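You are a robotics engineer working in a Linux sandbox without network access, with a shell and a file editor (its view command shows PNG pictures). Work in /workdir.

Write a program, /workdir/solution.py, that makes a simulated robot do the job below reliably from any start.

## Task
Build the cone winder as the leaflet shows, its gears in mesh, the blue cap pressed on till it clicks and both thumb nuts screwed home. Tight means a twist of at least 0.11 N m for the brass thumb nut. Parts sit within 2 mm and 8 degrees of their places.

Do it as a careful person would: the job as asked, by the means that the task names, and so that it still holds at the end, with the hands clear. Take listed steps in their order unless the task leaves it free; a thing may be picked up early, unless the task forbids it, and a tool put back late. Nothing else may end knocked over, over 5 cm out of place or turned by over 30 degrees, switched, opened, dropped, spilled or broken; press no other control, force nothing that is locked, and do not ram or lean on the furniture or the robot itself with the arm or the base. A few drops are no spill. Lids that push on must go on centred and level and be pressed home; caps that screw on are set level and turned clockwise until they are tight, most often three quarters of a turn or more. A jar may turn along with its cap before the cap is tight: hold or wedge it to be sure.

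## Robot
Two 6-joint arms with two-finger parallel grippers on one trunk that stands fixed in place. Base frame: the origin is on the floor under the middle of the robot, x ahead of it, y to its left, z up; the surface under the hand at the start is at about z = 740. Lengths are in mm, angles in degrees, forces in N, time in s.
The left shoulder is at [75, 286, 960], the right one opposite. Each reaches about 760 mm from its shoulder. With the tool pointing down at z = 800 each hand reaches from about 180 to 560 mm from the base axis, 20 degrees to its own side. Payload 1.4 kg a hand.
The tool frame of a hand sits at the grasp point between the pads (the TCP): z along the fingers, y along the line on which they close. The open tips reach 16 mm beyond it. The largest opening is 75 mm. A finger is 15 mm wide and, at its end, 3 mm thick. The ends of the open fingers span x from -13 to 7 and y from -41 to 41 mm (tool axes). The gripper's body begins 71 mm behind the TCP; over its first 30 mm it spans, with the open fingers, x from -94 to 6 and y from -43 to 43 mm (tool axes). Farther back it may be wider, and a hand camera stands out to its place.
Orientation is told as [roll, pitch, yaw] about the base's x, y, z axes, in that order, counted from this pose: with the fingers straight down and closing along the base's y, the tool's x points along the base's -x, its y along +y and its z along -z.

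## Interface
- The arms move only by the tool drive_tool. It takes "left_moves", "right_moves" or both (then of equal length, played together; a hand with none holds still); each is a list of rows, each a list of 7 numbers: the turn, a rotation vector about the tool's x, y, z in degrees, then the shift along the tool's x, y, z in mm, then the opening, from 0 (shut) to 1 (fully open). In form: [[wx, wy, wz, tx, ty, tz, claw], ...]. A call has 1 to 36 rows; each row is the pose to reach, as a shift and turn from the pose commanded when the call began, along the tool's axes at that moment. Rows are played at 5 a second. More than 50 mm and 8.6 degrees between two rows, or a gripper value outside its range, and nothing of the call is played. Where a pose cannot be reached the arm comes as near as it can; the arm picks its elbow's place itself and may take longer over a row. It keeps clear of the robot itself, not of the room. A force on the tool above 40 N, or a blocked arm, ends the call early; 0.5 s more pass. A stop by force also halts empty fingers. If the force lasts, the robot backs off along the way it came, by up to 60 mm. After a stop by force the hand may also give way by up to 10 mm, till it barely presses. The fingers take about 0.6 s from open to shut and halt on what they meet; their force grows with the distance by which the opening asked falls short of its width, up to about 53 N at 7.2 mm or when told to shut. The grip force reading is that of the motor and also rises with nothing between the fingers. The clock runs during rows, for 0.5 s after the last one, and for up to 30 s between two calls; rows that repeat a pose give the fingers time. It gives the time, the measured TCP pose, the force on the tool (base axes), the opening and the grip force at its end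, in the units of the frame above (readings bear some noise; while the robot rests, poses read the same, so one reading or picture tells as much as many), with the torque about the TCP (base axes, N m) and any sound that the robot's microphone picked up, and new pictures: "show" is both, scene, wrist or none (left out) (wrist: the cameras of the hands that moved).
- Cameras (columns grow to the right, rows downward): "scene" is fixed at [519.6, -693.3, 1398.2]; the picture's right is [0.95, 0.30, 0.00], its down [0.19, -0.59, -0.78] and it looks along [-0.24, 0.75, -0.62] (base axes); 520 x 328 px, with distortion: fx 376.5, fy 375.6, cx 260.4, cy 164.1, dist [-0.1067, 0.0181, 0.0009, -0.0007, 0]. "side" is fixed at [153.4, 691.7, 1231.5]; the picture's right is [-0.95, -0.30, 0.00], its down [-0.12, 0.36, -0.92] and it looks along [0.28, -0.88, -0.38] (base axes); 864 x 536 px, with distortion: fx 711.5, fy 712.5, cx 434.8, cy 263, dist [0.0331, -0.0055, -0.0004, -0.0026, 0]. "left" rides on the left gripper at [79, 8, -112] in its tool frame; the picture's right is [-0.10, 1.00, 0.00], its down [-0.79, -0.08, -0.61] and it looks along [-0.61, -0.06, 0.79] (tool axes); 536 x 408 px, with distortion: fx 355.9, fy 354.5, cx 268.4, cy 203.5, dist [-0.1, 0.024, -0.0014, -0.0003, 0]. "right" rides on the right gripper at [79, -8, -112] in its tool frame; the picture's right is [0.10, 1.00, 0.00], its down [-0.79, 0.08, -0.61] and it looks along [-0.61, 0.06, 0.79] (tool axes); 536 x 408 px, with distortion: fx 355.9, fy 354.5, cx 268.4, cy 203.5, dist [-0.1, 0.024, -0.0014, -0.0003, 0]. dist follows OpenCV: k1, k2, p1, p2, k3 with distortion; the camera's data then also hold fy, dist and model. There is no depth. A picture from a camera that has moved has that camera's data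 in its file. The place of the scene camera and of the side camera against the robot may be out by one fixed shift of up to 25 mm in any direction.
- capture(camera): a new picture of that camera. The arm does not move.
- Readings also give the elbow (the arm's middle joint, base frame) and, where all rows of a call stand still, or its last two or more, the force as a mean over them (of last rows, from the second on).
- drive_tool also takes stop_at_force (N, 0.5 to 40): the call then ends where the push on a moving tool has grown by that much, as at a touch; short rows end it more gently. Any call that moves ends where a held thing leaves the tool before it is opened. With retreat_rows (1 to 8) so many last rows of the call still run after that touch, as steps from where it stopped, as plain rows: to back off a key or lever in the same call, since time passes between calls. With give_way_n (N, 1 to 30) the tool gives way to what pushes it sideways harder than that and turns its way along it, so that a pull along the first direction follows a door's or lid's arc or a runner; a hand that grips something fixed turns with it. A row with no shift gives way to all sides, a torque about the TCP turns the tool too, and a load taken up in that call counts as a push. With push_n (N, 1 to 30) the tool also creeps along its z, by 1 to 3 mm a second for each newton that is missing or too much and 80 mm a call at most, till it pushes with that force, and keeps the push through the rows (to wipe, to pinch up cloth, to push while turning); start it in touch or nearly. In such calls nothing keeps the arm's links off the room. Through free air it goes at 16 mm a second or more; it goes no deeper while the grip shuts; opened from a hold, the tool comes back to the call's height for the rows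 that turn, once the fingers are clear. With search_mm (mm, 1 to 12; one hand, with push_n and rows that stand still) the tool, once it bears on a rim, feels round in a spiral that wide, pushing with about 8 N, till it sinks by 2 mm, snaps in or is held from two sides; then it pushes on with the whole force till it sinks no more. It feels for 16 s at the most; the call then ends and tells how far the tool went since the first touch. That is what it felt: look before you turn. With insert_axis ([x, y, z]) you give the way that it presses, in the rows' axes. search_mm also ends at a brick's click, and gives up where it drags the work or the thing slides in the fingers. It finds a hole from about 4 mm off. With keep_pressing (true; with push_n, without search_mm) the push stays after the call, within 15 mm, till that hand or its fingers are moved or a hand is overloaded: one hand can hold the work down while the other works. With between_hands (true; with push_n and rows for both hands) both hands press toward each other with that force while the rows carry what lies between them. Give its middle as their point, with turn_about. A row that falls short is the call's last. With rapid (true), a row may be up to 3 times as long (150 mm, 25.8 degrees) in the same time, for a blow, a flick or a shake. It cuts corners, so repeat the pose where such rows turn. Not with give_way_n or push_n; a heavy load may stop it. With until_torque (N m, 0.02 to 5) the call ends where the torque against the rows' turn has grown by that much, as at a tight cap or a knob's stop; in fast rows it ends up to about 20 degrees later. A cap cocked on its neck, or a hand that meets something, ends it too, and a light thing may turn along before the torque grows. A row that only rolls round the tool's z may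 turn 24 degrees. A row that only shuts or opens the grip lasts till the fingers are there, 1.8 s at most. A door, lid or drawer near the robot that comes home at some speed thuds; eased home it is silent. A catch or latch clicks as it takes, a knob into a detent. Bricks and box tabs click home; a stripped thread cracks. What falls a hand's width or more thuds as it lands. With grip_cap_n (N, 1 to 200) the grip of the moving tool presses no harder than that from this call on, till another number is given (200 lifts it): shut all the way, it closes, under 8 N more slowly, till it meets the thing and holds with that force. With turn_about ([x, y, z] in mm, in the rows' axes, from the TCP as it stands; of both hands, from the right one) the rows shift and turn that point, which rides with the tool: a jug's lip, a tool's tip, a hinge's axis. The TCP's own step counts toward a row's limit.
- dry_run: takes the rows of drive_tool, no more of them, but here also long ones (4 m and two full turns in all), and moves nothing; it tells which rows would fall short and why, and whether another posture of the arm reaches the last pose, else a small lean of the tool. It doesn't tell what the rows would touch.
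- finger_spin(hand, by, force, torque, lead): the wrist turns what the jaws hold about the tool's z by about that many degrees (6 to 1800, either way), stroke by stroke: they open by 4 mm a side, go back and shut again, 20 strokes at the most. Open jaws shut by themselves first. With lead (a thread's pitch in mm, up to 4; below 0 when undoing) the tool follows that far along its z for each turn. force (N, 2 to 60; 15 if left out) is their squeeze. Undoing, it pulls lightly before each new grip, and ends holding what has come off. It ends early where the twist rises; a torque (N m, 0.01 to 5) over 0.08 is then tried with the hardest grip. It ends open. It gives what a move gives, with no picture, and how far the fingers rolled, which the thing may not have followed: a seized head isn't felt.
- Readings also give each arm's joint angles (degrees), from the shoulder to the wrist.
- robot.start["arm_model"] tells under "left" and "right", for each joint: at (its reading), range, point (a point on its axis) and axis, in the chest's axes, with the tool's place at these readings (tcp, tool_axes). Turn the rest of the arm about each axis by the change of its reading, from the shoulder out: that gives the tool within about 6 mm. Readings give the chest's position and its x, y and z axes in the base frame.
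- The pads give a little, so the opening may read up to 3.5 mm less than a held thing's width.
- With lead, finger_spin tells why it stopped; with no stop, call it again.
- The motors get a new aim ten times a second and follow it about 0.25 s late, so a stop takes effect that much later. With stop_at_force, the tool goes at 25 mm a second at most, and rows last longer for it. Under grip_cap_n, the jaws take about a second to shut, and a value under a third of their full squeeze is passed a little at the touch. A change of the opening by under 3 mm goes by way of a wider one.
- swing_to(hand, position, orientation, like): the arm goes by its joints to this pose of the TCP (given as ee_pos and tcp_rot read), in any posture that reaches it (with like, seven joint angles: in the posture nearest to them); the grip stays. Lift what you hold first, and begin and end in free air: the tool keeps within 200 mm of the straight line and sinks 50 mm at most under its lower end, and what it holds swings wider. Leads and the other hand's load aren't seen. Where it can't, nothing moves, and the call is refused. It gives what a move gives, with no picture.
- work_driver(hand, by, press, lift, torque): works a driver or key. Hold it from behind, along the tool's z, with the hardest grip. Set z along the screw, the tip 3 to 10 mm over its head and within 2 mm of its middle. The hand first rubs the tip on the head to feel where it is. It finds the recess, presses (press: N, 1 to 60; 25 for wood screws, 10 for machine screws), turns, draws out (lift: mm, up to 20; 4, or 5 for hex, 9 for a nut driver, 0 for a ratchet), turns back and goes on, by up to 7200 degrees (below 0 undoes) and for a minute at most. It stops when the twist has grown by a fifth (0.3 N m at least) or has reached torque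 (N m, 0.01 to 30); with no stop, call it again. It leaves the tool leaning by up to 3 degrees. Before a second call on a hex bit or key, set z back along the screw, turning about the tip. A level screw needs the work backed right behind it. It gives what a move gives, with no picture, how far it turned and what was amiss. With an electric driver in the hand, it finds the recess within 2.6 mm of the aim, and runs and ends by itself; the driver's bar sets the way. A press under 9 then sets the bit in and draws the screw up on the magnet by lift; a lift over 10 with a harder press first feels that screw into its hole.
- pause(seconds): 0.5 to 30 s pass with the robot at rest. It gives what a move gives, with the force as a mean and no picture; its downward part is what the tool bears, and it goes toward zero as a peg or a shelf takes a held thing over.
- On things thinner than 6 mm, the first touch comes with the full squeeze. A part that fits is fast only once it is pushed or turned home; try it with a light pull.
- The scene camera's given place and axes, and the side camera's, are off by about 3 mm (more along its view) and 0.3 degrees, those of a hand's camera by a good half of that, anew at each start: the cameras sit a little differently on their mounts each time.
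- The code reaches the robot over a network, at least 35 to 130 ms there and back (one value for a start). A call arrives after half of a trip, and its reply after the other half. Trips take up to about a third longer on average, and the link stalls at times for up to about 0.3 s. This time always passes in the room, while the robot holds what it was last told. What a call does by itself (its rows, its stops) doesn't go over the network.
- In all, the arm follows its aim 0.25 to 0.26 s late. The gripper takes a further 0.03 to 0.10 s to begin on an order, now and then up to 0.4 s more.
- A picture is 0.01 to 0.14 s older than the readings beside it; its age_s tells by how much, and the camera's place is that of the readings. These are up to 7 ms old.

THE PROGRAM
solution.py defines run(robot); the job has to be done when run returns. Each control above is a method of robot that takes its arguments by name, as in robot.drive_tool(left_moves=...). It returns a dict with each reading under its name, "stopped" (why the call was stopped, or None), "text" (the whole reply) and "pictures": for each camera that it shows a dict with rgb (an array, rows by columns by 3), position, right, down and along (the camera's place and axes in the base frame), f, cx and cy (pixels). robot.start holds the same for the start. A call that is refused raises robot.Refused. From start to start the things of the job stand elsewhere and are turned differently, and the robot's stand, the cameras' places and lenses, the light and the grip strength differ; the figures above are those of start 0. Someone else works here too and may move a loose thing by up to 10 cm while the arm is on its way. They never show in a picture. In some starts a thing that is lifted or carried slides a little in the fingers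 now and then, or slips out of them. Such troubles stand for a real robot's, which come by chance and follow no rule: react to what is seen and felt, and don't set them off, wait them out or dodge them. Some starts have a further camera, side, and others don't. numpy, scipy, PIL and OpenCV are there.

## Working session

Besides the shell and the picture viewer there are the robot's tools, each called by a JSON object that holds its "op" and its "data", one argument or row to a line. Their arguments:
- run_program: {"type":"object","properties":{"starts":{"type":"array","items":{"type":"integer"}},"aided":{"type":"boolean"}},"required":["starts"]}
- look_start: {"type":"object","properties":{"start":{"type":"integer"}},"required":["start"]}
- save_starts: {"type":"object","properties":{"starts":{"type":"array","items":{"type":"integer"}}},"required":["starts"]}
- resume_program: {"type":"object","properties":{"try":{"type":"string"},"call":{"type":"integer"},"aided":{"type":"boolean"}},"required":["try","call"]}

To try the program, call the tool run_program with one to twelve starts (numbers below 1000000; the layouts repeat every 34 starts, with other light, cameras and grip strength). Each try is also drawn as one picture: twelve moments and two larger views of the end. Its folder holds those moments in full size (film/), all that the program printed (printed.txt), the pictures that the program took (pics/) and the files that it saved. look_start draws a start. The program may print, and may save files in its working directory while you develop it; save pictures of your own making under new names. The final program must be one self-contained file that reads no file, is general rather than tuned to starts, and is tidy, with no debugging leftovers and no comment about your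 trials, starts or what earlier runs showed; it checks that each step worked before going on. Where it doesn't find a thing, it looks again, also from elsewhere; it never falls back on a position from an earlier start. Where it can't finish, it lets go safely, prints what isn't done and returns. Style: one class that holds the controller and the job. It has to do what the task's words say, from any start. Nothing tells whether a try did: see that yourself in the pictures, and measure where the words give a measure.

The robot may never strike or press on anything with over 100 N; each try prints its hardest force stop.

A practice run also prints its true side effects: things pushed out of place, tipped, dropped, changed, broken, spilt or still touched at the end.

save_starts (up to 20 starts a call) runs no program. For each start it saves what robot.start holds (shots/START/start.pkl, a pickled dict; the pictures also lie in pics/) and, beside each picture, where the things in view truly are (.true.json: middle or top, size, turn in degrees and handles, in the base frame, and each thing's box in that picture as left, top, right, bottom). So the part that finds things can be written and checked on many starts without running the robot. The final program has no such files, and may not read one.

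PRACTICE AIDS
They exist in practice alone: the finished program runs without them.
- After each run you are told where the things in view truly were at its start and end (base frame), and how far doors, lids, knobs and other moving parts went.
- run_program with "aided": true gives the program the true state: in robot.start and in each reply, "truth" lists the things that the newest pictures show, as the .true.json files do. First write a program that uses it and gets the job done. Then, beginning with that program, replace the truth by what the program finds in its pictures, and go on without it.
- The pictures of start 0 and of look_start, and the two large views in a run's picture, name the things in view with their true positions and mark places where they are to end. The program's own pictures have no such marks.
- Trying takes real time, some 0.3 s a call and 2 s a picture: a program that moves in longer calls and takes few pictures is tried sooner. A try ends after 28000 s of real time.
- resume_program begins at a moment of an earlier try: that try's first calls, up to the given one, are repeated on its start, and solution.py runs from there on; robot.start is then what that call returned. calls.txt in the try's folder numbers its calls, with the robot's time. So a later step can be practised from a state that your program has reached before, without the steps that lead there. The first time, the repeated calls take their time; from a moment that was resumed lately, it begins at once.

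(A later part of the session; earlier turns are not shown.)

```bash
cd /workdir/dev; cat src/c_models.py; cat t28.py; cat x21.py; cat x16.py
```

```text
# ---------------------------------------------------------------- the winder

TABLE = 740.0
BENCH = ((205, 720), (-440, 300))
PLATE = 13.7
LEFT_SHAFT = Record(at=(0, 53.3), top=74.6)
MIDDLE_SHAFT = Record(at=(0, -7.33), top=44.2)
SPINDLE = Record(at=(0, -45.35), top=135.0)
TAB = Record(at=(-42.1, -86.15), top=29.0)
SHAFTS = (LEFT_SHAFT, MIDDLE_SHAFT, SPINDLE)
WASHER = 15.3
GEAR_SEAT = 15.9
CAP_SEAT = 35.4
SQUARE_SEAT = 50.0
CONE_SEAT = 62.1
CRANK_YAW = -90.0
PITCH = 1.25
NUT_ON_TIP = 4.1
NUT_TRAVEL = 7.3
UPRIGHT = 8.0


def part_kind(name, solids, patch, tone, grip=None, fall=None, period=360.0, yaws=(0,), grain=1.5, least=0.38):
    """A kind of part. Its frame lies at its foot, on the axis of its hole.

    patch is the radius and height of a ring on its top and tone the mean and spread of the colour seen there.
    period is the turn after which it fits again. It is sought at yaws on a grid of grain, and a sighting
    from afar needs a score of least.
    """
    return Record(name=name, model=shape(*solids), height=max(solid.high for solid in solids), patch=patch,
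                  tone=np.array(tone), grip=grip, fall=fall, period=period, yaws=yaws, grain=grain, least=least)


def grip(width, floor, at=(0, 0), yaws=None):
    """How a part is held: its width, a point between the pads, the tips' depth below it, and the turns allowed."""
    return Record(width=width, at=np.array([*at, floor + 6.0]), below=6.0, yaws=yaws)


def fall(core, lies, tips_at, holds):
    """How a part may lie after a fall, and how it is stood up again.

    core is the middle (x, z) and radius of a plain piece of its body. lies lists the leans at which it comes to
    rest, each with its turns about its own axis. Let go at a lean under tips_at, it drops back onto its foot.
    holds lists the heights at which it may be gripped, each with its width there.
    """
    return Record(core=np.array([core[0], 0.0, core[1]]), radius=core[2], lies=lies, tips_at=tips_at, holds=holds)


def bore(height, radius=4.1, through=True):
    return mark(drum(radius, 0, height, rims=(True, through)))


BASE = part_kind(
    "base",
    [block(59.6, 104.6, PLATE - 12, PLATE - 2.35, at=(0, -2.75), rounded=True, sign=-1, trust=0.5),
     mark(block(6.15, 37.75, 0, PLATE, at=(-49.0, 17.25), sign=1)),
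     block(3.0, 7.03, PLATE, TAB.top, at=TAB.at, trust=0.4),
     *[mark(drum(3.8, 0, PLATE + 0.5, at=at, sign=1, trust=0.6))
       for at in ((-50.05, 92.3), (50.05, 92.3), (50.05, -98.25), (-50.05, -48.25))],
     *[mark(drum(10.15, 0, WASHER, at=shaft.at, sign=1)) for shaft in SHAFTS],
     *[drum(3.95, WASHER, shaft.top, at=shaft.at, rims=(False, False), trust=0.4) for shaft in SHAFTS]],
    patch=(32, PLATE), tone=((-0.45, -0.31, -0.2), (0.25, 0.045, 0.04)), grain=3.0)
SMALL_GEAR = part_kind(
    "small gear",
    [teeth(12, [(11.7, 1.95), (15, 1.65), (17.3, 0.7)], 9.8), drum(11.13, 9.8, 33.05), block(7.78, 7.78, 33.05, 43.3),
     bore(43.3, 4.0)],
    patch=(6, 25), tone=((-0.2, -0.1, -0.19), (0.25, 0.035, 0.05)),
    fall=fall((0, 18, 5), {100: (0, 10, 20), 180: (0,)}, 43, ((21, 22.2), (27, 22.2), (5, 34))),
    grip=grip(22.2, 13), period=90, yaws=np.arange(0, 90, 7.5))
BRASS_GEAR = part_kind(
    "brass gear",
    [teeth(18, [(19.1, 2.0), (22.5, 1.67), (24.8, 0.77)], 8.9), drum(10.1, 8.9, 17.9), bore(17.9)],
    patch=(15, 9), tone=((-0.42, 0.055, 0.22), (0.33, 0.03, 0.085)),
    fall=fall((0, 6, 9), {90: (0,), 160: (0, 7, 14), 180: (0,)}, 70, ((15, 20.2), (4.5, 49))),
    grip=grip(20.2, 10.5), period=20, yaws=(0, 5, 10, 15))
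LARGE_GEAR = part_kind(
    "large gear",
    [teeth(30, [(34.1, 1.96), (37.5, 1.66), (39.8, 0.76)], 9.5), drum(12.1, 9.5, 33.8), block(7.8, 7.8, 33.8, 45.0),
     bore(45.0)],
    patch=(27, 9.5), tone=((-0.4, 0.58, -0.23), (0.3, 0.09, 0.05)),
    fall=fall((0, 9, 16), {130: (0, 4, 8), 180: (0,)}, 70, ((21, 24.2), (28, 24.2))),
    grip=grip(24.2, 13), period=180, yaws=(0, 3, 6, 9))
CRANK = part_kind(
    "crank",
    [block(13.07, 13.07, 0, 11.7), mark(block(8.7, 8.7, 0, 11.7)), block(24.4, 8.65, 0, 8.7, at=(-37.45, 0)),
     drum(8.85, 8.7, 48, at=(-51.1, 0), rims=(True, False)),
     drum(8.85, 48, 53, 4.9, at=(-51.1, 0), rims=(False, True))],
    patch=(11, 11.8), tone=((-0.62, -0.14, -0.26), (0.2, 0.03, 0.04)),
    fall=fall((-28, 4, 3), {93: (90, 270), 90: (180,), 145: (0,)}, 35, ((26, 17.7), (38, 17.7))),
    grip=grip(17.7, 14, at=(-51.1, 0)), yaws=np.arange(0, 360, 5), least=0.48)
CONE_PLATE = part_kind(
    "cone plate", [drum(26.2, 0, 12.1), mark(block(8.35, 8.35, 0, 12.1))],
    patch=(18, 12), tone=((-0.4, 0.13, 0.02), (0.3, 0.025, 0.035)),
    fall=fall((0, 6, 15), {90: (0,)}, 70, ((6, 52),)),
    grip=grip(52, 3), period=90, yaws=np.arange(0, 90, 10))
CAP = part_kind(
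    "blue cap", [drum(8.87, 0, 12), bore(12, through=False)],
    patch=(4, 12.8), tone=((-0.2, -0.45, -0.72), (0.3, 0.07, 0.08)),
    fall=fall((0, 6, 3), {88: (0,), 135: (0,), 180: (0,)}, 50, ((6, 17.8),)),
    grip=grip(17.8, 3), period=0, least=0.5)
CONE = part_kind(
    "cone", [drum(20.15, 0, 12.4, rims=(True, False)), drum(20.15, 12.4, 60, 12.1, rims=(False, True)), bore(60, 4.7)],
    patch=(6, 35), tone=((0.03, 0.035, 0.065), (0.25, 0.035, 0.03)),
    fall=fall((0, 27, 7), {85: (0,), 99: (0,), 180: (0,)}, 38, ((8, 40),)),
    grip=grip(40, 3), period=0)
NUT = part_kind(
    "thumb nut",
    [drum(10.5, 0, 5.2, rims=(True, False), trust=0.6), drum(13.4, 5.2, 14, rims=(True, False)),
     drum(13.4, 14, 14.8, 12.6, rims=(False, True)), bore(14.8, 4.65)],
    patch=(9, 14.8), tone=((-0.14, 0.05, 0.31), (0.35, 0.03, 0.08)),
    fall=fall((0, 9, 6), {90: (0,), 125: (0,), 155: (0,), 180: (0,)}, 48, ((10, 26),)),
    grip=grip(26, 4), period=0)
GUIDE = part_kind(
    "yarn guide",
    [block(14.8, 10.8, 0, 17.7), drum(5.3, 17.7, 75, rims=(True, False)), block(9.5, 3.5, 75, 93.5, trust=0.0)],
    patch=(9, 17), tone=((-0.62, -0.29, -0.21), (0.2, 0.05, 0.04)),
    fall=fall((0, 35, 2), {82: (0, 90), 95: (0, 90)}, 24, ((38, 10.4), (50, 10.4), (62, 10.4))),
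    grip=grip(10.4, 42, yaws=(-8, 0, 8, 172, 180, 188)), period=180, yaws=np.arange(0, 180, 10), least=0.5)
KINDS = (LARGE_GEAR, CAP, CONE_PLATE, BRASS_GEAR, CRANK, GUIDE, SMALL_GEAR, CONE, NUT, NUT)
# What the hands keep clear of: the robot's own slab, mast and shoulders and, counted from the winder's base,
# the other kit on its left and the slanting leaflet behind it.
TRUNK = shape(block(120, 435, 0, 882, at=(52, 0)), drum(60, 882, 1400),
              *[drum(75, 882, 1020, at=(75, y)) for y in (-286, 286)])
SURROUNDINGS = shape(block(105, 200, 0, 43, at=(0, 480)),
                     *[block(100, 400, 0, high, at=(235 + 0.85 * high, 0)) for high in (20, 60, 100, 140)])


# ---------------------------------------------------------------- the hand

PAD = np.array([1.4, 0.0, 10.0])
WIDEST = 75.0
FINGERS_DOWN = np.diag([-1.0, 1.0, -1.0])


def finger_outline(gap):
    """The silhouette of both fingers, as the hand's own camera sees them."""
    back = np.array([[6.8, 2.76, 13], [6.8, 5.06, 0], [6.8, 6.96, -11], [6.8, 9.24, -17], [6.8, 20.56, -44]])
    front = np.array([[-14, -0.27, 4], [-26, 0.38, -10], [-42, 1.73, -26]])
    tip = np.array([[6.8, 0.5, 14.43], [6.8, 1.7, 14.43]])
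    return shape(*[line((points + [0, gap / 2, 0]) * [1, side, 1], np.array(outward) * [1, side, 1])
                   for side in (-1, 1)
                   for points, outward in ((back, (0, 1, 0)), (front, (0, -1, 0)), (tip, (0, 0, 1)))])


def box_corners(xs, ys, zs):
    return np.array([(x, y, z) for x in xs for y in ys for z in zs], float)


def hand_hulls(gap):
    """The fingers and the palm, in the tool's frame."""
    finger = np.array([[6.8, 0, 16], [6.8, 2.3, 16], [-4, 0, 16], [-4, 2.3, 16], [6.8, 0, -10], [6.8, 23.5, -48],
                       [6.8, 23.5, -62], [6.8, 3, -62], [-45, 2, -28], [-45, 3, -62], [-45, 15, -62]])
    fingers = [(finger + [0, gap / 2, 0]) * [1, side, 1] for side in (-1, 1)]
    return [hull(points) for points in (*fingers, box_corners((-94, 8), (-50, 50), (-58, -100)))]


def hand_points(gap):
    """Points on the hand's surface in the tool's frame: those of the fingers and those of its body."""
    fingers = []
    for z in np.linspace(16, -62, 17):
        front = np.interp(z, (-58, -43, -30, -20, 0, 16), (-94, -67, -47, -35, -17, -4))
        thick = np.interp(z, (-48, -12, 0, 16), (23.5, 7.2, 5.0, 2.3))
        share = np.linspace(0, 1, int((6.8 - front) / 8) + 3)
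        fingers += [(6.8 + (front - 6.8) * k, thick + (min(thick, 5 + 8 * (z < -50)) - thick) * k, z) for k in share]
        fingers += [(6.8, 0, z), (front, 0, z), (6.8, thick / 2, z)]
    fingers = np.vstack([(np.array(fingers) + [0, gap / 2, 0]) * [1, side, 1] for side in (-1, 1)])
    across = np.linspace(-43, 43, 13)
    body = [box_corners((7, -4, -15, -75, -85, -94), across, [-62]), box_corners(range(-69, -15, 7), across, [-71]),
            box_corners((7, -94), across, (-80, -101)), box_corners((-20, -45, -70), (-43, 43), (-85, -101)),
            box_corners((-15, -73, -125), (-29, 0, 29), (-140, -190)), box_corners(range(0, 70, 10), [0], [-120]),
            box_corners((68, 88, 108), (-22, 0, 22), (-104, -122, -142))]
    return fingers, np.vstack(body)


def hand_pose(point, yaw, tilt):
    """The tool's pose with the pads' middle at a point, heading along yaw and the fingers tilted outward."""
    axes = turn([0, 0, yaw]) @ turn([0, -tilt, 0]) @ FINGERS_DOWN
    return frame(np.asarray(point, float) - axes @ PAD, axes)


def grip_pose(grip, pose, yaw, tilt):
    """The tool's pose that holds a part which rests at a pose."""
    lowest = 6 * np.cos(np.radians(tilt)) + 5.4 * np.sin(np.radians(abs(tilt)))
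    return hand_pose(carry(pose, grip.at) + [0, 0, lowest - grip.below], yaw, tilt)


def rise_over(kind, grip, pose):
    """How far the finger tips have to rise from a grip to pass over the part."""
    return grip.below - lowest_point(kind.model, -pose[:3, :3]) - grip.at @ pose[2, :3]


def squeezed(pose, grip):
    """Where a part at a pose in the tool's frame comes to lie when the fingers shut on it."""
    point, axis = carry(pose, grip.at), pose[:3, 2]
    return frame(point * [1, 0, 1], turn(np.degrees(np.cross(axis, axis * [1, 0, 1])))) @ frame(-point) @ pose


def crowding(room):
    """A cost that grows as the room round the hand shrinks; above 100 it doesn't fit."""
    return np.interp(room, (-3, 0, 2, 5, 12), (200, 30, 8, 2.5, 0))


def toppling(kind, lean):
    """A cost for letting a part go at a lean."""
    return np.interp(lean, (0, kind.fall.tips_at / 2, kind.fall.tips_at, 90, 100, 180), (0, 2, 32, 30, 46, 75))


def heading_of(tool):
    return np.degrees(np.arctan2(-tool[0, 1], tool[1, 1]))


def tilt_of(tool):
    return np.degrees(np.arctan2(-tool[..., 2, 0], -tool[..., 2, 2]))


from t23 import *
import json
from PIL import Image
w=world('040_start127','cone_plate'); arm=w.arms[0]; w.note=lambda *a:print(*a); w.true_of=lambda k:''
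for k in (SMALL_GEAR,BRASS_GEAR,LARGE_GEAR,CRANK,CAP,CONE_PLATE,CONE,NUT,GUIDE): print(k.name,k.height,k.grip.at,k.grip.below)
def view(k,gap):
    p=json.load(open('/workdir/runs/039_start127/pics/%03d_right.json'%k)); p['rgb']=np.array(Image.open('/workdir/runs/039_start127/pics/%03d_right.png'%k).convert('RGB'))
    j=solve(arm,camera_pose(p)@inverse(arm.given_mount)); v=make_view(p,None); v.arm,v.joints,v.sides,v.gap=arm,j,np.zeros(6),gap; w.aim_view(v); return v
cone=w.part(CONE); v=view(239,54); r=fit(v,CONE.model,cone.pose,spread_of(4,4,4,1,1,1),(8,6,4,2)); print(r.support)
w.hold(arm,cone,CONE.grip,squeezed(inverse(v.tool)@r.pose,CONE.grip),r.support)
for k,g in ((242,40),(244,31),(246,31),(250,31)):
    t=time.time(); print(k,w.see_held(view(k,g)),time.time()-t,w.load(arm)[:3,3])
RESUME=('040_start123','nut_over_the_crank')
def experiment(w):
    steps=w.steps
    def rest():
        s=steps(); return {k:s[k] for k in list(s)[8:]}
    w.steps,w.begin=rest,lambda:None
    w.build()
    print('end', w.t)
def experiment(w):
    steps, begin = w.steps, w.begin
    def wrapped():
        def one(name, step):
            def go():
                w.note('STEP', name); step(); w.checkpoint(name.replace(' ', '_'))
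            return go
        return {name: one(name, step) for name, step in steps().items()}
    def begun():
        begin(); w.checkpoint('survey')
    w.steps, w.begin = wrapped, begun
    w.build()
    print('end', w.t)
```

```bash
cd /workdir; ls runs/046_start148 runs/046_start148/film; cat runs/046_start148/printed.txt; ls runs/046_start148/pics | tr '\n' ' '; wc -l runs/046_start148/calls.txt; sed -n 200,330p runs/046_start148/calls.txt | cut -c1-160
```

```text
runs/046_start148:
calls.txt
film
film.png
pics
printed.txt
solution.py

runs/046_start148/film:
00_0s.png
01_59s.png
02_93s.png
03_124s.png
04_159s.png
05_203s.png
06_283s.png
07_358s.png
08_447s.png
09_559s.png
10_772s.png
11_890s.png
Stopped, as the crank isn't made out on its shaft. Not done: crank's turn.
000_left.json 000_left.png 000_right.json 000_right.png 000_scene.json 000_scene.png 000_side.json 000_side.png 003_right.json 003_right.png 007_left.json 007_left.png 010_left.json 010_left.png 014_right.json 014_right.png 017_right.json 017_right.png 020_right.json 020_right.png 024_right.json 024_right.png 028_right.json 028_right.png 030_right.json 030_right.png 032_right.json 032_right.png 045_right.json 045_right.png 049_right.json 049_right.png 054_right.json 054_right.png 058_right.json 058_right.png 061_right.json 061_right.png 076_right.json 076_right.png 080_left.json 080_left.png 086_left.json 086_left.png 091_left.json 091_left.png 094_left.json 094_left.png 107_left.json 107_left.png 111_left.json 111_left.png 113_left.json 113_left.png 116_left.json 116_left.png 122_left.json 122_left.png 125_left.json 125_left.png 128_left.json 128_left.png 131_left.json 131_left.png 139_left.json 139_left.png 141_left.json 141_left.png 146_left.json 146_left.png 150_left.json 150_left.png 152_left.json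 152_left.png 163_left.json 163_left.png 167_right.json 167_right.png 169_right.json 169_right.png 172_right.json 172_right.png 176_right.json 176_right.png 179_right.json 179_right.png 181_right.json 181_right.png 184_right.json 184_right.png 187_right.json 187_right.png 194_right.json 194_right.png 198_right.json 198_right.png 203_right.json 203_right.png 206_right.json 206_right.png 209_right.json 209_right.png 219_right.json 219_right.png 223_left.json 223_left.png 228_left.json 228_left.png 231_left.json 231_left.png 233_left.json 233_left.png 241_left.json 241_left.png 246_left.json 246_left.png 253_left.json 253_left.png 259_left.json 259_left.png 266_left.json 266_left.png 272_left.json 272_left.png 279_left.json 279_left.png 286_left.json 286_left.png 292_left.json 292_left.png 299_left.json 299_left.png 304_left.json 304_left.png 312_left.json 312_left.png 318_left.json 318_left.png 325_left.json 325_left.png 330_left.json 330_left.png 338_left.json 338_left.png 344_left.json 344_left.png 351_left.json 351_left.png 358_left.json 358_left.png 362_right.json 362_right.png 368_right.json 368_right.png 371_right.json 371_right.png 373_right.json 373_right.png 376_right.json 376_right.png 385_right.json 385_right.png 390_right.json 390_right.png 397_right.json 397_right.png 405_right.json 405_right.png 411_right.json 411_right.png 418_right.json 418_right.png 424_right.json 424_right.png 431_right.json 431_right.png 438_right.json 438_right.png 444_right.json 444_right.png 450_right.json 450_right.png 457_right.json 457_right.png 463_right.json 463_right.png 469_right.json 469_right.png 476_right.json 476_right.png 483_right.json 483_right.png 489_right.json 489_right.png 496_right.json 496_right.png 504_right.json 504_right.png 508_right.json 508_right.png 512_right.json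 512_right.png 515_right.json 515_right.png 517_right.json 517_right.png 527_right.json 527_right.png 542_right.json 542_right.png 545_right.json 545_right.png 549_right.json 549_right.png 502 runs/046_start148/calls.txt
200 332.3 s drive_tool
201 332.4 s capture
202 335.3 s drive_tool
203 335.4 s capture
204 336.6 s drive_tool
205 337.8 s drive_tool
206 339.5 s drive_tool
207 340.5 s drive_tool
208 341.5 s drive_tool
209 342.8 s drive_tool
210 343.0 s capture
211 345.7 s drive_tool
212 347.9 s drive_tool
213 349.4 s drive_tool
214 350.4 s drive_tool
215 350.5 s capture
216 352.5 s drive_tool
217 356.9 s drive_tool
218 358.1 s drive_tool
219 362.5 s drive_tool
220 363.4 s drive_tool
221 363.5 s capture
222 365.5 s drive_tool
223 369.7 s drive_tool
224 371.0 s drive_tool
225 375.5 s drive_tool
226 376.5 s drive_tool
227 376.6 s capture
228 378.6 s drive_tool
229 382.7 s drive_tool
230 383.5 s drive_tool
231 387.9 s drive_tool
232 388.8 s drive_tool
233 388.9 s capture
234 390.9 s drive_tool
235 395.1 s drive_tool
236 396.3 s drive_tool
237 400.8 s drive_tool
238 400.9 s capture
239 402.0 s drive_tool
240 403.9 s drive_tool
241 408.1 s drive_tool
242 409.4 s drive_tool
243 413.7 s drive_tool
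244 414.7 s drive_tool
245 414.8 s capture
246 417.4 s drive_tool
247 421.8 s drive_tool
248 422.5 s drive_tool
249 427.0 s drive_tool
250 427.9 s drive_tool
251 428.0 s capture
252 430.2 s drive_tool
253 434.4 s drive_tool
254 435.7 s drive_tool
255 440.0 s drive_tool
256 441.0 s drive_tool
257 441.1 s capture
258 443.3 s drive_tool
259 447.5 s drive_tool
260 448.7 s drive_tool
261 452.9 s drive_tool
262 453.9 s drive_tool
263 453.9 s capture
264 455.9 s drive_tool
265 460.3 s drive_tool
266 461.6 s drive_tool
267 466.0 s drive_tool
268 466.0 s capture
269 467.0 s drive_tool
270 469.0 s drive_tool
271 473.3 s drive_tool
272 474.5 s drive_tool
273 478.9 s drive_tool
274 479.9 s drive_tool
275 479.9 s capture
276 482.1 s drive_tool
277 486.3 s drive_tool
278 487.6 s drive_tool
279 491.9 s drive_tool
280 492.9 s drive_tool
281 493.0 s capture
282 494.8 s drive_tool
283 500.6 s drive_tool
284 501.8 s drive_tool
285 506.2 s drive_tool
286 507.1 s drive_tool
287 507.2 s capture
288 508.8 s drive_tool
289 513.0 s drive_tool
290 514.2 s drive_tool
291 518.7 s drive_tool
292 518.8 s capture
293 519.8 s drive_tool
294 521.3 s drive_tool
295 525.5 s drive_tool
296 526.3 s drive_tool
297 530.9 s drive_tool
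298 531.9 s drive_tool
299 531.9 s capture
300 533.5 s drive_tool
301 537.7 s drive_tool
302 539.0 s drive_tool
303 543.2 s drive_tool
304 544.2 s drive_tool
305 544.3 s capture
306 545.9 s drive_tool
307 550.4 s drive_tool
308 551.6 s drive_tool
309 555.4 s drive_tool
310 556.4 s drive_tool
311 557.3 s drive_tool
312 557.4 s capture
313 559.0 s drive_tool
314 560.9 s drive_tool
315 562.2 s drive_tool
316 563.5 s drive_tool
317 564.5 s drive_tool
318 564.6 s capture
319 566.0 s drive_tool
320 573.4 s drive_tool
321 577.6 s drive_tool
322 577.6 s capture
323 578.7 s drive_tool
324 579.7 s drive_tool
325 580.9 s drive_tool
326 581.9 s drive_tool
327 582.9 s drive_tool
328 583.0 s capture
329 584.0 s drive_tool
330 585.2 s drive_tool
```

```bash
cd /workdir/dev; cat hook.py; cat t23.py; cat strip.py; cat brief.py; cat sheet.py; ls
```

```text
import pickle, time, os, traceback, base64, zlib
np.set_printoptions(precision=1, suppress=True, linewidth=200)


RESUME = None


class Proxy:
    def __init__(s, robot, owner):
        s.r, s.o, s.start, s.Refused, s.n, s.log = robot, owner, robot.start, robot.Refused, 0, []
        s.drop = None

    def __getattr__(s, name):
        def call(**kw):
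            s.o.flush()
            key = [k for k in kw if k.endswith('_moves')]
            if name == 'drive_tool' and s.drop is not None and len(kw[key[0]]) > 4:
                rows = [list(r) for r in kw[key[0]]]; k = int(s.drop * len(rows)); s.drop = None
                rows = rows[:k + 3]; gap = s.o.reply[key[0][:-5] + 'finger_gap']
                for r in rows[k:]: r[6] = min(1, (gap + 10) / 75)
                s.r.drive_tool(**{key[0]: rows}); s.n += 1; s.log.append(('injected', {}, {}))
                r = s.r.drive_tool(**{key[0]: [[0] * 7] * 3}); r['stopped'] = 'left the tool'
                s.o.note('  INJECTED at row', k, r[key[0][:-5] + 'ee_pos'])
            else:
                r = getattr(s.r, name)(**kw)
            s.n += 1
            s.log.append((name, kw, r))
            if 'truth' in r: s.o.truth = r['truth']
            if 'time' in r:
                s.o.t = r['time']
                extra = [l for l in r['text'].split('\n') if not l.startswith(('time', 'left_', 'right_', 'chest', 'left joints', 'right joints', 'truth'))]
                extra = [l[:110] for l in extra if not l.startswith('stops so far')]
                if extra or r.get('stopped'): s.o.note('  ROBOT', extra)
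            return r
        return call


class Dev(WinderBuilder):
    def __init__(s, robot):
        s.pending, s.count, s.t, s.truth, s.t0 = None, 0, 0, [], time.time()
        s.file = open('log.txt', 'w'); s.views = []
        if RESUME:
            s.robot = Proxy(robot, s); s.restore('/workdir/runs/%s/ck_%s.pkl' % RESUME); s.reply = robot.start
        else:
            super().__init__(Proxy(robot, s))

    def note(s, *things):
        text = ' '.join('%.2f' % t if isinstance(t, (float, np.floating)) else str(t) for t in things)
        s.file.write('[%d %.0f/%.0f] %s\n' % (s.robot.n, s.t, time.time() - s.t0, text)); s.file.flush()

    def look(s, arm, *a, **k):
        v = super().look(arm, *a, **k)
        s.count += 1; s.pending = v; v.call = len(s.robot.log) - 1; f = getattr(v, 'base_fit', None)
        s.note('  look', s.count, arm.side[0], v.tool[:3, 3], 'h%.1f t%.1f' % (heading_of(v.tool), tilt_of(v.tool)),
               *(('base', v.on_base, f.support, int(f.count), offset(s.base, f.pose), 'sd', np.sqrt(np.diag(f.spread))[:3]) if f else ()))
        return v

    def flush(s):
        v, s.pending = s.pending, None
        if v is None: return
        s.views.append(dict(n=s.count, call=v.call, lens=v.lens, eye=v.eye, tool=v.tool, gap=v.gap, side=v.arm.side, on_base=v.on_base, base=s.base, truth=s.truth, blockers=v.blockers,
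            parts=[(p.kind.name, p.pose) for p in s.parts], held=(v.arm.held.part.kind.name, v.tool @ v.arm.held.pose) if v.arm.held else None))
        im = cv2.resize(v.smooth, None, fx=2, fy=2, interpolation=cv2.INTER_CUBIC)
        im = np.clip(255 * (np.maximum(im, 0) / 255.) ** .7, 0, 255).astype(np.uint8)
        things = [(m, p, (0, 255, 255)) for m, p in s.standing()]
        if v.arm.held: things.append((v.arm.held.part.kind.model, v.tool @ v.arm.held.pose, (255, 0, 255)))
        for m, p, col in things:
            others = [h for mm, pp, _ in things if pp is not p for h in placed(mm.hulls, pp)]
            for u in sight(v, m, p, others).pixels: cv2.circle(im, tuple(np.int32(np.round(u * 2 + .5))), 1, col, -1)
        im = np.ascontiguousarray(im[::-1, ::-1, ::-1]); cv2.putText(im, str(s.count), (5, 30), 0, 1, (0, 0, 255), 2)
        cv2.imwrite('v%03d.jpg' % s.count, im)

    def true_of(s, kind):
        key = {'small gear': 'small', 'brass gear': 'brass g', 'large gear': 'large', 'crank': 'crank', 'cone plate': 'cone p', 'blue cap': 'blue', 'cone': 'winding', 'thumb nut': 'brass t', 'yarn guide': 'yarn'}[kind.name]
        return 'T' + ';'.join('%d,%d,%d y%d t%d f%d' % (*t['centre'], t['yaw'], t['tilt'], t['foot_top_z'][0]) for t in s.truth if t['name'].startswith(key))

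    def checkpoint(s, name):
        state = {k: v for k, v in s.__dict__.items() if k not in ('robot', 'file', 'pending', 'reply', 't0', 'truth', 'views') and not callable(v)}
        state = {k: v for k, v in state.items() if k not in ('steps', 'begin', 'bring', 'screw_home')}
        kinds = [p.kind for p in s.parts]; state['calls'] = s.robot.n
        for p in s.parts: p.kind = None
        pickle.dump(state, open('ck_%s.pkl' % name, 'wb'))
        for p, k in zip(s.parts, kinds): p.kind = k
        s.note('CHECKPOINT', name)

    def restore(s, path):
        s.__dict__.update(pickle.load(open(path, 'rb')))
        for p, k in zip(s.parts, KINDS): p.kind = k
        s.robot.n = s.calls if 'calls' in s.__dict__ else 0



def run(robot):
    w = Dev(robot)
    try:
        experiment(w)
    except Exception:
        print(traceback.format_exc()[-500:]); w.note(traceback.format_exc())
    w.flush()
    pickle.dump((robot.start, w.robot.log), open('log.pkl', 'wb'))
    pickle.dump(w.views, open('views.pkl', 'wb'))
import sys,time
import build,numpy as np,pickle
open('/workdir/dev/_sol.py','w').write(build.source())
import _sol
from _sol import *
sys.modules['solution']=_sol
np.set_printoptions(precision=1,suppress=True,linewidth=250)
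class U(pickle.Unpickler):
    def find_class(s,m,n):
        if hasattr(_sol,n) and not m.startswith('numpy'): return getattr(_sol,n)
        return super().find_class(m,n)
def world(run,name):
    w=WinderBuilder.__new__(WinderBuilder); w.__dict__.update(U(open('/workdir/runs/%s/ck_%s.pkl'%(run,name),'rb')).load())
    for p,k in zip(w.parts,KINDS): p.kind=k
    return w
if __name__=='__main__':
    w=world('040_start123','nut_over_the_crank')
    for p in w.parts: print(p.kind.name,p.seated,None if p.pose is None else p.pose[:3,3])
    part=[p for p in w.parts if p.kind is NUT and not p.seated][0]
    seat=w.seat(SPINDLE,SPINDLE.top-NUT_ON_TIP,sinks=NUT_TRAVEL)
    pl=w.plan_mounting(part,seat); print(pl.cost,pl.arm.side,pl.tilt,pl.first,pl.last)
    for arm in w.arms:
        a=w.awkwardness(arm,part,part.pose,rise_over(NUT,NUT.grip,part.pose)+25,12)
        b=w.awkwardness(arm,part,seat.pose,TABLE+seat.top+14-seat.pose[2,3],5)
        print(arm.side,'take',a.min(1),'put',b.min(1))
    pl=w.plan_righting(part); print(pl.cost,pl.arm.side,pl.tilt,pl.first,pl.last)
import cv2,numpy as np,glob,sys,os
def strip(run,skip=True,n=14,z=0.42):
    P=sorted(p for p in glob.glob('/workdir/runs/%s/pics/*.png'%run) if not os.path.basename(p).startswith('000')); ims=[];last=None
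    for p in P:
        im=cv2.imread(p)[::-1,::-1][100:408,120:420]; im=np.clip(255*(im/255.)**.7,0,255).astype(np.uint8); im=cv2.resize(im,None,fx=z,fy=z,interpolation=cv2.INTER_AREA)
        g=cv2.GaussianBlur(im,(0,0),3).astype(float)
        if skip and last is not None and np.abs(g-last).mean()<5: continue
        last=g; cv2.putText(im,os.path.basename(p)[:5],(2,12),0,.4,(0,0,255),1); ims.append(im)
    while len(ims)%n: ims.append(ims[0]*0)
    return np.vstack([np.hstack(ims[i:i+n]) for i in range(0,len(ims),n)])
S=[strip(r) for r in sys.argv[1:]]
cv2.imwrite('/workdir/view/t.png',np.vstack(sum([[s,np.full((8,s.shape[1],3),255,np.uint8)] for s in S],[])))
import sys,glob,re
n=sys.argv[1] if len(sys.argv)>1 else sorted(glob.glob('/workdir/runs/[0-9]*'))[-1].split('/')[-1][:3]
for d in sorted(glob.glob('/workdir/runs/%s_*'%n)):
    try: L=open(d+'/log.txt').read().split('\n')
    except OSError: continue
    out=[]; extra=[]
    for l in L:
        m=re.match(r'\[(\d+) (\d+)/(\d+)\] (.*)',l)
        if not m:
            pass
            continue
        t=m.group(4); T=m.group(2),m.group(3)
        if t.startswith('STEP'): out.append(t[5:].replace('nut over the ','n.').replace(' gear','').replace('cone plate','plate').replace('blue ','').replace('yarn ','')+':')
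        elif t.startswith('plan'): out[-1]+=re.search(r' (left|right) ',t).group(1)[0]+t.split()[-4][:-3]+' '
        elif t.startswith('  hole'): out[-1]+='x'
        elif t.startswith('  rubbed'): out[-1]+='o'
        elif t.startswith('seated'): out[-1]+=' (%s %s)'%(re.search(r' 0(\.\d\d)',t).group(1),re.search(r'\[(.*?)\]',t).group(1).split()[2])
        elif t.startswith(('TROUBLE','FAILED','set down')) or 'ROBOT' in t and 'snap' not in t and 'torque' not in t: extra.append('    '+l[:130])
    print(d.split('/')[-1],'/'.join(T),' '.join(out)); print('\n'.join(extra[:8])) if extra else 0
import cv2,numpy as np,sys
d=sys.argv[1]; ks=[int(k) for k in sys.argv[2].split(',')]; y0,y1,x0,x1=[int(v) for v in sys.argv[3].split(',')] if len(sys.argv)>3 else (300,816,330,750)
z=float(sys.argv[4]) if len(sys.argv)>4 else 1
ims=[]
for k in ks:
    im=cv2.resize(cv2.imread('/workdir/runs/%s/v%03d.jpg'%(d,k))[y0:y1,x0:x1],None,fx=z,fy=z,interpolation=cv2.INTER_AREA); cv2.putText(im,str(k),(3,20),0,.7,(0,0,255),2); ims.append(im)
n=max(1,min(len(ims),1750//ims[0].shape[1]))
while len(ims)%n: ims.append(ims[0]*0)
cv2.imwrite('/workdir/view/t.png',np.vstack([np.hstack(ims[i:i+n]) for i in range(0,len(ims),n)]))
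_sol.py
ba.pkl
ba.py
ba2.pkl
ba2.py
base.py
bases.pkl
brief.py
build.py
cal.py
cal0.pkl
cal2.py
cal3.py
calq.py
ck1.py
common.py
d0.txt
d1.txt
det0.pkl
det1.pkl
detect.py
dims.py
drops.pkl
drops.py
e1.py
e2.py
e3.py
e4.py
e5.py
e6.py
e7.py
e_job_v1.bak
ed.py
ev1.pkl
ev1.py
ev2.py
ev3.py
ev4.py
ev5.py
ev6.py
ev6_0.txt
ex0.pkl
ex0.txt
ex1.pkl
ex1.txt
final_v1.py
final_v2.py
final_v3.py
fing.py
holetest.py
hook.py
kin.py
lag.py
lag2.py
lag3.py
last.sh
lib.py
n1.py
p1.py
p2.py
p3.py
p4.py
p5.py
p6.py
planall.py
replay.py
sheet.py
sq.pkl
sq1.py
sq2.py
sq3.py
src
src_bak1
src_bak2
src_bak3
src_bak4
src_bak5
src_bak6
stiff.py
strip.py
t1.py
t10.py
t11.py
t12.py
t13.py
t14.py
t15.py
t16.py
t17.py
t18.py
t19.py
t2.py
t20.py
t21.py
t22.py
t23.py
t24.py
t25.py
t26.py
t27.py
t28.py
t29.py
t3.py
t4.py
t5.py
t6.py
t7.py
t8.py
t9.py
tones.py
vis.py
w1.py
w2.py
x1.py
x10.py
x11.py
x12.py
x13.py
x14.py
x15.py
x16.py
x17.py
x18.py
x19.py
x2.py
x20.py
x21.py
x3.py
x4.py
x5.py
x6.py
x7.py
x8.py
x9.py
```

```bash
cd /workdir/dev; cat > t30.py <<'E'
import cv2,numpy as np,sys
run=sys.argv[1]; ks=sys.argv[2].split(','); ims=[]
import glob
for k in ks:
    p=glob.glob('/workdir/runs/%s/pics/%03d_*.png'%(run,int(k)))[0]
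    im=cv2.imread(p)[::-1,::-1][110:408,90:450]; im=np.clip(255*(im/255.)**.7,0,255).astype(np.uint8); im=cv2.resize(im,None,fx=1.2,fy=1.2,interpolation=cv2.INTER_CUBIC)
    cv2.putText(im,k,(2,18),0,.6,(0,0,255),2); ims.append(im)
n=4
while len(ims)%n: ims.append(ims[0]*0)
cv2.imwrite('/workdir/view/t.png',np.vstack([np.hstack(ims[i:i+n]) for i in range(0,len(ims),n)]))
E
python t30.py 046_start148 246,299,312,318,325,330,338,344,351,358,542,545
```

```text
(no output)
```

View /workdir/view/t.png

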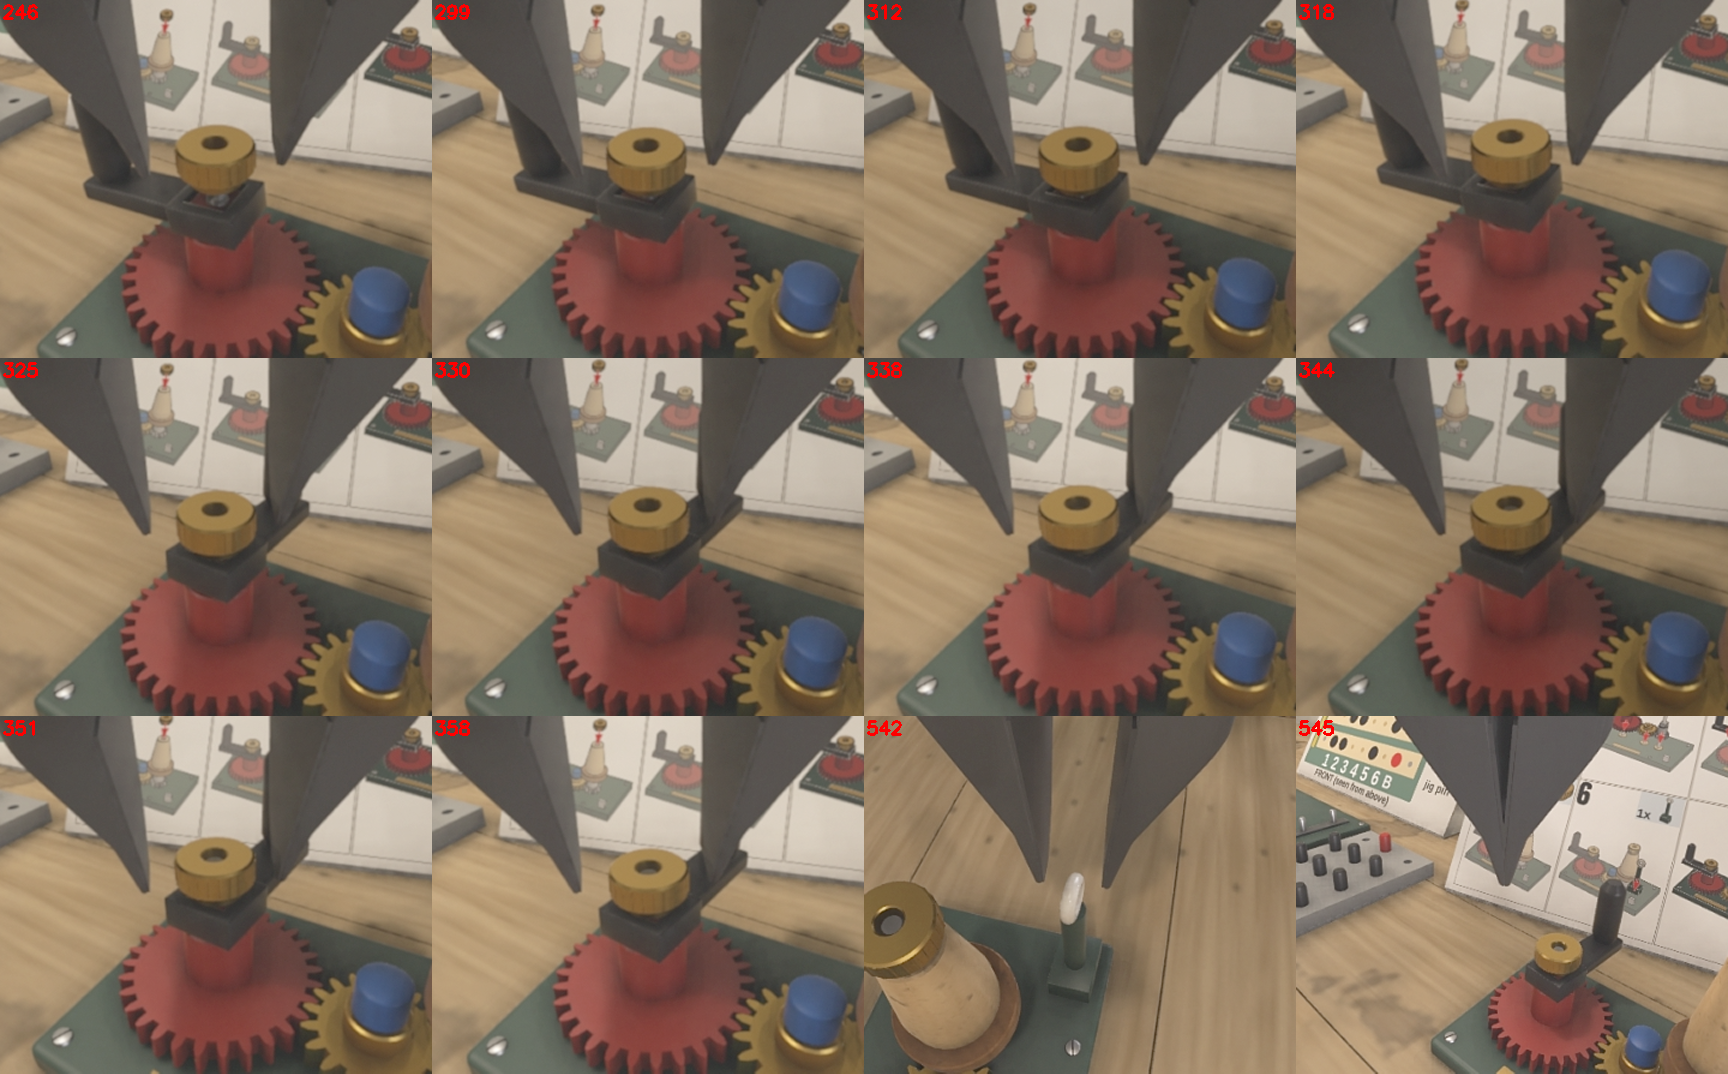

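```bash
cd /workdir/dev; export OMP_NUM_THREADS=1; cp -r src src_bak7; ls ../runs | tail -90 | tr '\n' ' '; echo; grep -h "seated thumb" ../runs/03[0-9]_*/log.txt ../runs/04*/log.txt | awk '{print $6}' | sort -n | awk '{a[NR]=$1} END{print NR; for(i=1;i<=NR;i++) if(i<25||i%10==0) printf "%s ",a[i]; print ""}'; for k in "small gear" "brass gear" "large gear" crank "blue cap" "cone plate" "cone " "yarn guide"; do echo -n "$k: "; grep -h "seated $k" ../runs/03[0-9]_*/log.txt ../runs/04*/log.txt | sed "s/.*seated $k *//" | awk '$1+0>0 || $1=="0.00"{print $1}' | sort -n | awk '{a[NR]=$1} END{printf "n=%d: ",NR; for(i=1;i<=NR;i++) if(i<30||i%20==0) printf "%s ",a[i]; print ""}'; done; cat src/d_arms.py | sed -n 1,140p
```

```text
032_start82 032_start83 032_start84 032_start85 032_start86 032_start87 032_start88 032_start89 033_start100 033_start101 033_start90 033_start91 033_start92 033_start93 033_start94 033_start95 033_start96 033_start97 033_start98 033_start99 034_start90 035_start91 035_start92 035_start93 035_start94 035_start97 035_start98 036_start102 036_start103 036_start104 036_start105 036_start106 036_start107 036_start108 036_start109 036_start110 036_start111 036_start112 036_start113 037_start108 038_start114 038_start115 038_start116 038_start117 038_start118 038_start119 038_start120 038_start121 039_start122 039_start123 039_start124 039_start125 039_start126 039_start127 039_start128 039_start129 039_start130 039_start131 039_start132 039_start133 040_start123 040_start127 041_start123 042_start127 043_start127 044_start127 045_start134 045_start135 045_start136 045_start137 045_start138 045_start139 045_start140 045_start141 045_start142 045_start143 045_start144 045_start157 046_start145 046_start146 046_start147 046_start148 046_start149 046_start150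 046_start151 046_start152 046_start153 046_start154 046_start155 046_start156 
147
0.10 0.14 0.15 0.16 0.16 0.17 0.17 0.17 0.17 0.17 0.17 0.17 0.18 0.18 0.18 0.18 0.18 0.18 0.18 0.18 0.18 0.19 0.19 0.19 0.20 0.21 0.49 0.55 0.59 0.61 0.62 0.63 0.64 0.66 0.67 0.68 
small gear: n=71: 0.10 0.10 0.10 0.10 0.10 0.10 0.10 0.11 0.12 0.12 0.12 0.12 0.12 0.12 0.12 0.14 0.14 0.54 0.55 0.56 0.56 0.57 0.58 0.58 0.58 0.58 0.59 0.59 0.60 0.62 0.65 
brass gear: n=79: 0.08 0.09 0.09 0.10 0.10 0.10 0.10 0.10 0.11 0.11 0.11 0.11 0.12 0.12 0.12 0.12 0.12 0.12 0.13 0.13 0.13 0.14 0.14 0.14 0.14 0.15 0.16 0.53 0.58 0.61 0.66 
large gear: n=62: 0.11 0.11 0.13 0.13 0.14 0.14 0.14 0.15 0.29 0.33 0.63 0.66 0.67 0.68 0.68 0.68 0.69 0.69 0.69 0.69 0.69 0.69 0.70 0.70 0.70 0.70 0.71 0.71 0.71 0.73 0.75 
crank: n=65: 0.15 0.16 0.16 0.17 0.17 0.17 0.17 0.17 0.17 0.18 0.19 0.19 0.19 0.19 0.20 0.34 0.39 0.40 0.43 0.47 0.47 0.47 0.48 0.48 0.48 0.49 0.50 0.51 0.51 0.53 0.62 
blue cap: n=62: 0.20 0.22 0.22 0.23 0.23 0.24 0.25 0.27 0.27 0.28 0.30 0.30 0.32 0.37 0.58 0.60 0.60 0.61 0.64 0.65 0.65 0.65 0.65 0.66 0.66 0.67 0.67 0.68 0.68 0.70 0.77 
cone plate: n=52: 0.22 0.34 0.51 0.52 0.54 0.55 0.55 0.56 0.56 0.57 0.58 0.58 0.59 0.59 0.59 0.60 0.61 0.61 0.61 0.61 0.62 0.62 0.62 0.62 0.62 0.62 0.63 0.63 0.63 0.65 
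cone : n=75: 0.07 0.09 0.09 0.10 0.10 0.10 0.11 0.11 0.11 0.13 0.14 0.14 0.14 0.15 0.15 0.16 0.17 0.17 0.20 0.20 0.21 0.32 0.34 0.47 0.49 0.51 0.54 0.56 0.56 0.61 0.65 
yarn guide: n=69: 0.10 0.10 0.11 0.11 0.11 0.11 0.11 0.11 0.12 0.12 0.12 0.12 0.12 0.13 0.13 0.13 0.15 0.31 0.34 0.38 0.38 0.45 0.47 0.47 0.47 0.47 0.48 0.48 0.49 0.53 0.59 
# ---------------------------------------------------------------- the arms

JOINTS = [0, 1, 3, 4, 5, 6]
FRICTION = np.array([0.22, 0.65, 0.55, 0.4, 0.3, 0.27])
MOST_SAG = 2.5
LINK_MASSES = np.array([0, 1.2, 1.0, 0.45, 0.4, 0.7])
# The errors of an arm, as mean and spread: joint zeros, sag per N m, backlash, the tool's seat,
# the arm's own place, and a last small error that changes with the posture.
ERROR_MEAN = np.r_[np.zeros(6), 0, 0, 0, 0.6, 0.2, 0, -0.2, 0, 0, 0, -0.1, -0.05, np.zeros(15)]
LOCAL_SPREAD = np.r_[[0.5] * 3, [0.12] * 3]
ERROR_SPREAD = np.r_[[2.0] * 6, 0.01, 0.1, 0.15, 0.4, 0.4, 0.01, 0.12, 0.03, 0.05, 0.05, 0.1, 0.1,
                     [0.8] * 3, [0.2] * 3, 20, 20, 1.5, LOCAL_SPREAD]


def read_pose(reply, side):
    axes = Rotation.from_euler("xyz", reply[side + "_tcp_rot"], degrees=True).as_matrix()
    return frame(reply[side + "_ee_pos"], axes @ FINGERS_DOWN)


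def camera_pose(picture):
    return frame(picture["position"], np.c_[picture["right"], picture["down"], picture["along"]])


def make_arm(start, side):
    model = start["arm_model"][side]
    points, axes = np.array(model["point"])[JOINTS], np.array(model["axis"])[JOINTS]
    axes /= np.linalg.norm(axes, axis=1)[:, None]
    twists = np.zeros((6, 4, 4))
    twists[:, :3, :3] = np.cross(np.eye(3), axes[:, None])
    twists[:, :3, 3] = np.cross(points, axes)
    reading = read_pose(start, side)
    mount = inverse(reading) @ camera_pose(start["pictures"][side])
    return Record(side=side, outward=1 if side == "left" else -1, points=points, axes=axes, twists=twists,
                  chest=frame(start["chest position"], np.transpose(start["chest axes"])),
                  zero=np.array(model["at"])[JOINTS], limits=np.array(model["range"])[JOINTS],
                  flange=frame(model["tcp"], np.transpose(model["tool_axes"])), given_mount=mount, mount=mount,
                  joints=np.array(model["at"])[JOINTS], command=reading, sides=np.zeros(6), sag=np.zeros(6),
                  opening=WIDEST, gap=WIDEST, errors=ERROR_MEAN.copy(), spread=spread_of(*ERROR_SPREAD),
                  last_look=np.zeros(6), calibrated=False, parked=False, held=None)


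def forward(arm, joints):
    """The tool's pose for joint angles (or arrays of them), with the joints' places and axes."""
    motion = np.broadcast_to(arm.chest, np.shape(joints)[:-1] + (4, 4))
    angles = np.radians(joints - arm.zero)[..., None, None]
    points, axes = [], []
    for k, twist in enumerate(arm.twists):
        points.append(motion[..., :3, :3] @ arm.points[k] + motion[..., :3, 3])
        axes.append(motion[..., :3, :3] @ arm.axes[k])
        angle = angles[..., k, :, :]
        motion = motion @ (np.eye(4) + np.sin(angle) * twist + (1 - np.cos(angle)) * (twist @ twist))
    return motion @ arm.flange, np.stack(points, -2), np.stack(axes, -2)


def solve(arm, poses, joints=None):
    """Joint angles that bring the tool to the poses, or as near as it gets."""
    if joints is None:
        place = poses[..., :2, 3] - arm.points[0, :2]
        bearing = np.degrees(np.arctan2(place[..., 1], place[..., 0]))
        roll = wrap(bearing - np.degrees(np.arctan2(-poses[..., 0, 1], poses[..., 1, 1])))
        joints = np.stack(np.broadcast_arrays(-arm.outward * bearing, 35.0, 90.0, 35.0, 90.0, -arm.outward * roll), -1)
    for _ in range(25):
        tools, points, axes = forward(arm, joints)
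        miss = offset(tools, poses) * [1, 1, 1, 4, 4, 4]
        if np.abs(miss).max() < 0.005:
            break
        slope = np.concatenate([np.radians(np.cross(axes, tools[..., None, :3, 3] - points)), 4 * axes], -1)
        step = np.linalg.solve(slope @ np.swapaxes(slope, -1, -2) + 0.01 * np.eye(6), slope @ miss[..., None])[..., 0]
        joints = joints + step * 20 / np.maximum(np.abs(step).max(-1, keepdims=True), 20)
        joints[..., 2] = np.maximum(joints[..., 2], 18)
    return joints


def weight_torques(arm, joints):
    tools, points, axes = forward(arm, joints)
    middles = points.copy()
    middles[..., 1:3, :] = (points[..., 1:3, :] + points[..., 2:4, :]) / 2
    middles[..., 3:5, :] = points[..., 4:6, :]
    middles[..., 5, :] = (tools @ [-35, 0, -110, 1])[..., :3]
    borne = np.triu(np.ones((6, 6))) * LINK_MASSES
    levers = borne @ middles - borne.sum(1)[:, None] * points
    return (axes * np.cross(levers, [0, 0, -9.81e-3])).sum(-1)


def small_motions(steps):
    poses = np.zeros(steps.shape[:-1] + (4, 4)) + np.eye(4)
    cross = np.cross(np.eye(3), np.radians(steps[..., None, 3:]))
    poses[..., :3, :3] += cross + cross @ cross / 2
    poses[..., :3, 3] = steps[..., :3]
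    return poses


def true_tool(arm, joints=None, sides=None, errors=None):
    """Where the tool truly is when the joints read so, after moving toward these sides."""
    joints = arm.joints if joints is None else joints
    sides = arm.sides if sides is None else sides
    errors = arm.errors if errors is None else errors
    bent = joints + errors[..., :6] + errors[..., 6:12] * weight_torques(arm, joints) + errors[..., 12:18] * sides
    tools = forward(arm, bent)[0] @ small_motions(errors[..., 18:24] + errors[..., 27:33])
    tools[..., :3, 3] += errors[..., 24:27]
    return tools


def aim(arm, poses, sides=0.0, joints=None):
    """The joint readings at which the tool truly has the poses."""
    joints = solve(arm, poses, joints)
    for _ in range(2):
        joints = solve(arm, poses @ inverse(true_tool(arm, joints, sides)) @ forward(arm, joints)[0], joints)
    return joints


def strain(arm, poses):
    """For each pose, a cost that grows near full stretch, full fold or a joint's end; above 100 it is out of reach."""
    joints = aim(arm, poses)
    points = forward(arm, joints)[1]
    full = np.linalg.norm(np.diff(arm.points[1:4], axis=0), axis=1).sum()
    stretch = np.linalg.norm(points[..., 3, :] - points[..., 1, :], axis=-1) / full
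    room = np.minimum(joints - arm.limits[:, 0], arm.limits[:, 1] - joints).min(-1)
    missed = np.abs(offset(true_tool(arm, joints, 0.0), poses)).max(-1) > 0.5
    return (np.interp(stretch, (0.9, 0.96, 0.985, 0.99), (0, 1, 5, 200)) + np.interp(room, (3, 5, 15), (200, 3, 0))
            + np.interp(joints[..., 2], (138, 144, 148), (0, 4, 200)) + 200 * missed)


def between(start, end, step_mm=45.0, step_deg=8.0):
    """Evenly spaced poses from after start up to end."""
    step = offset(start, end)
    count = max(1, int(np.ceil(max(np.linalg.norm(step[:3]) / step_mm, np.linalg.norm(step[3:]) / step_deg))))
    return [nudge(start, step * k / count) for k in range(1, count + 1)]


def joint_path(arm, stops, fineness=1):
    """Joint readings that lead through poses, in steps of a row or a part of it."""
    joints = aim(arm, np.array(stops))
    path = [joints[0]]
    for first, last, start, end in zip(joints, joints[1:], stops, stops[1:]):
        count = int(max(np.abs(last - first).max() / 7, np.linalg.norm(offset(start, end)[:3]) / 35)) + 1
        path.extend(np.linspace(first, last, fineness * count + 1)[1:])
```

```bash
cd /workdir/dev; ls ../runs/046_start155/pics | tr '\n' ' ' | sed 's/[0-9]*_[a-z]*.json //g'; python t30.py 046_start155 242,245,251,255,261,272,281,285 2>&1 | tail -1
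```

```text
000_left.png 000_right.png 000_scene.png 000_side.png 003_right.png 007_left.png 010_left.png 014_right.png 016_right.png 021_right.png 026_right.png 029_right.png 031_right.png 044_right.png 049_right.png 053_right.png 058_right.png 063_right.png 075_right.png 079_left.png 081_left.png 089_left.png 095_left.png 097_left.png 113_left.png 117_left.png 119_left.png 123_left.png 127_left.png 130_left.png 132_left.png 136_left.png 145_left.png 148_right.png 151_right.png 157_right.png 160_right.png 163_right.png 180_right.png 184_right.png 186_right.png 189_right.png 193_right.png 196_right.png 198_right.png 200_right.png 204_right.png 212_right.png 216_right.png 221_right.png 224_right.png 226_right.png 236_right.png 240_right.png 245_right.png 251_right.png 255_right.png 261_right.png 265_right.png 272_right.png 275_right.png 281_right.png 284_right.png IndexError: list index out of range
```

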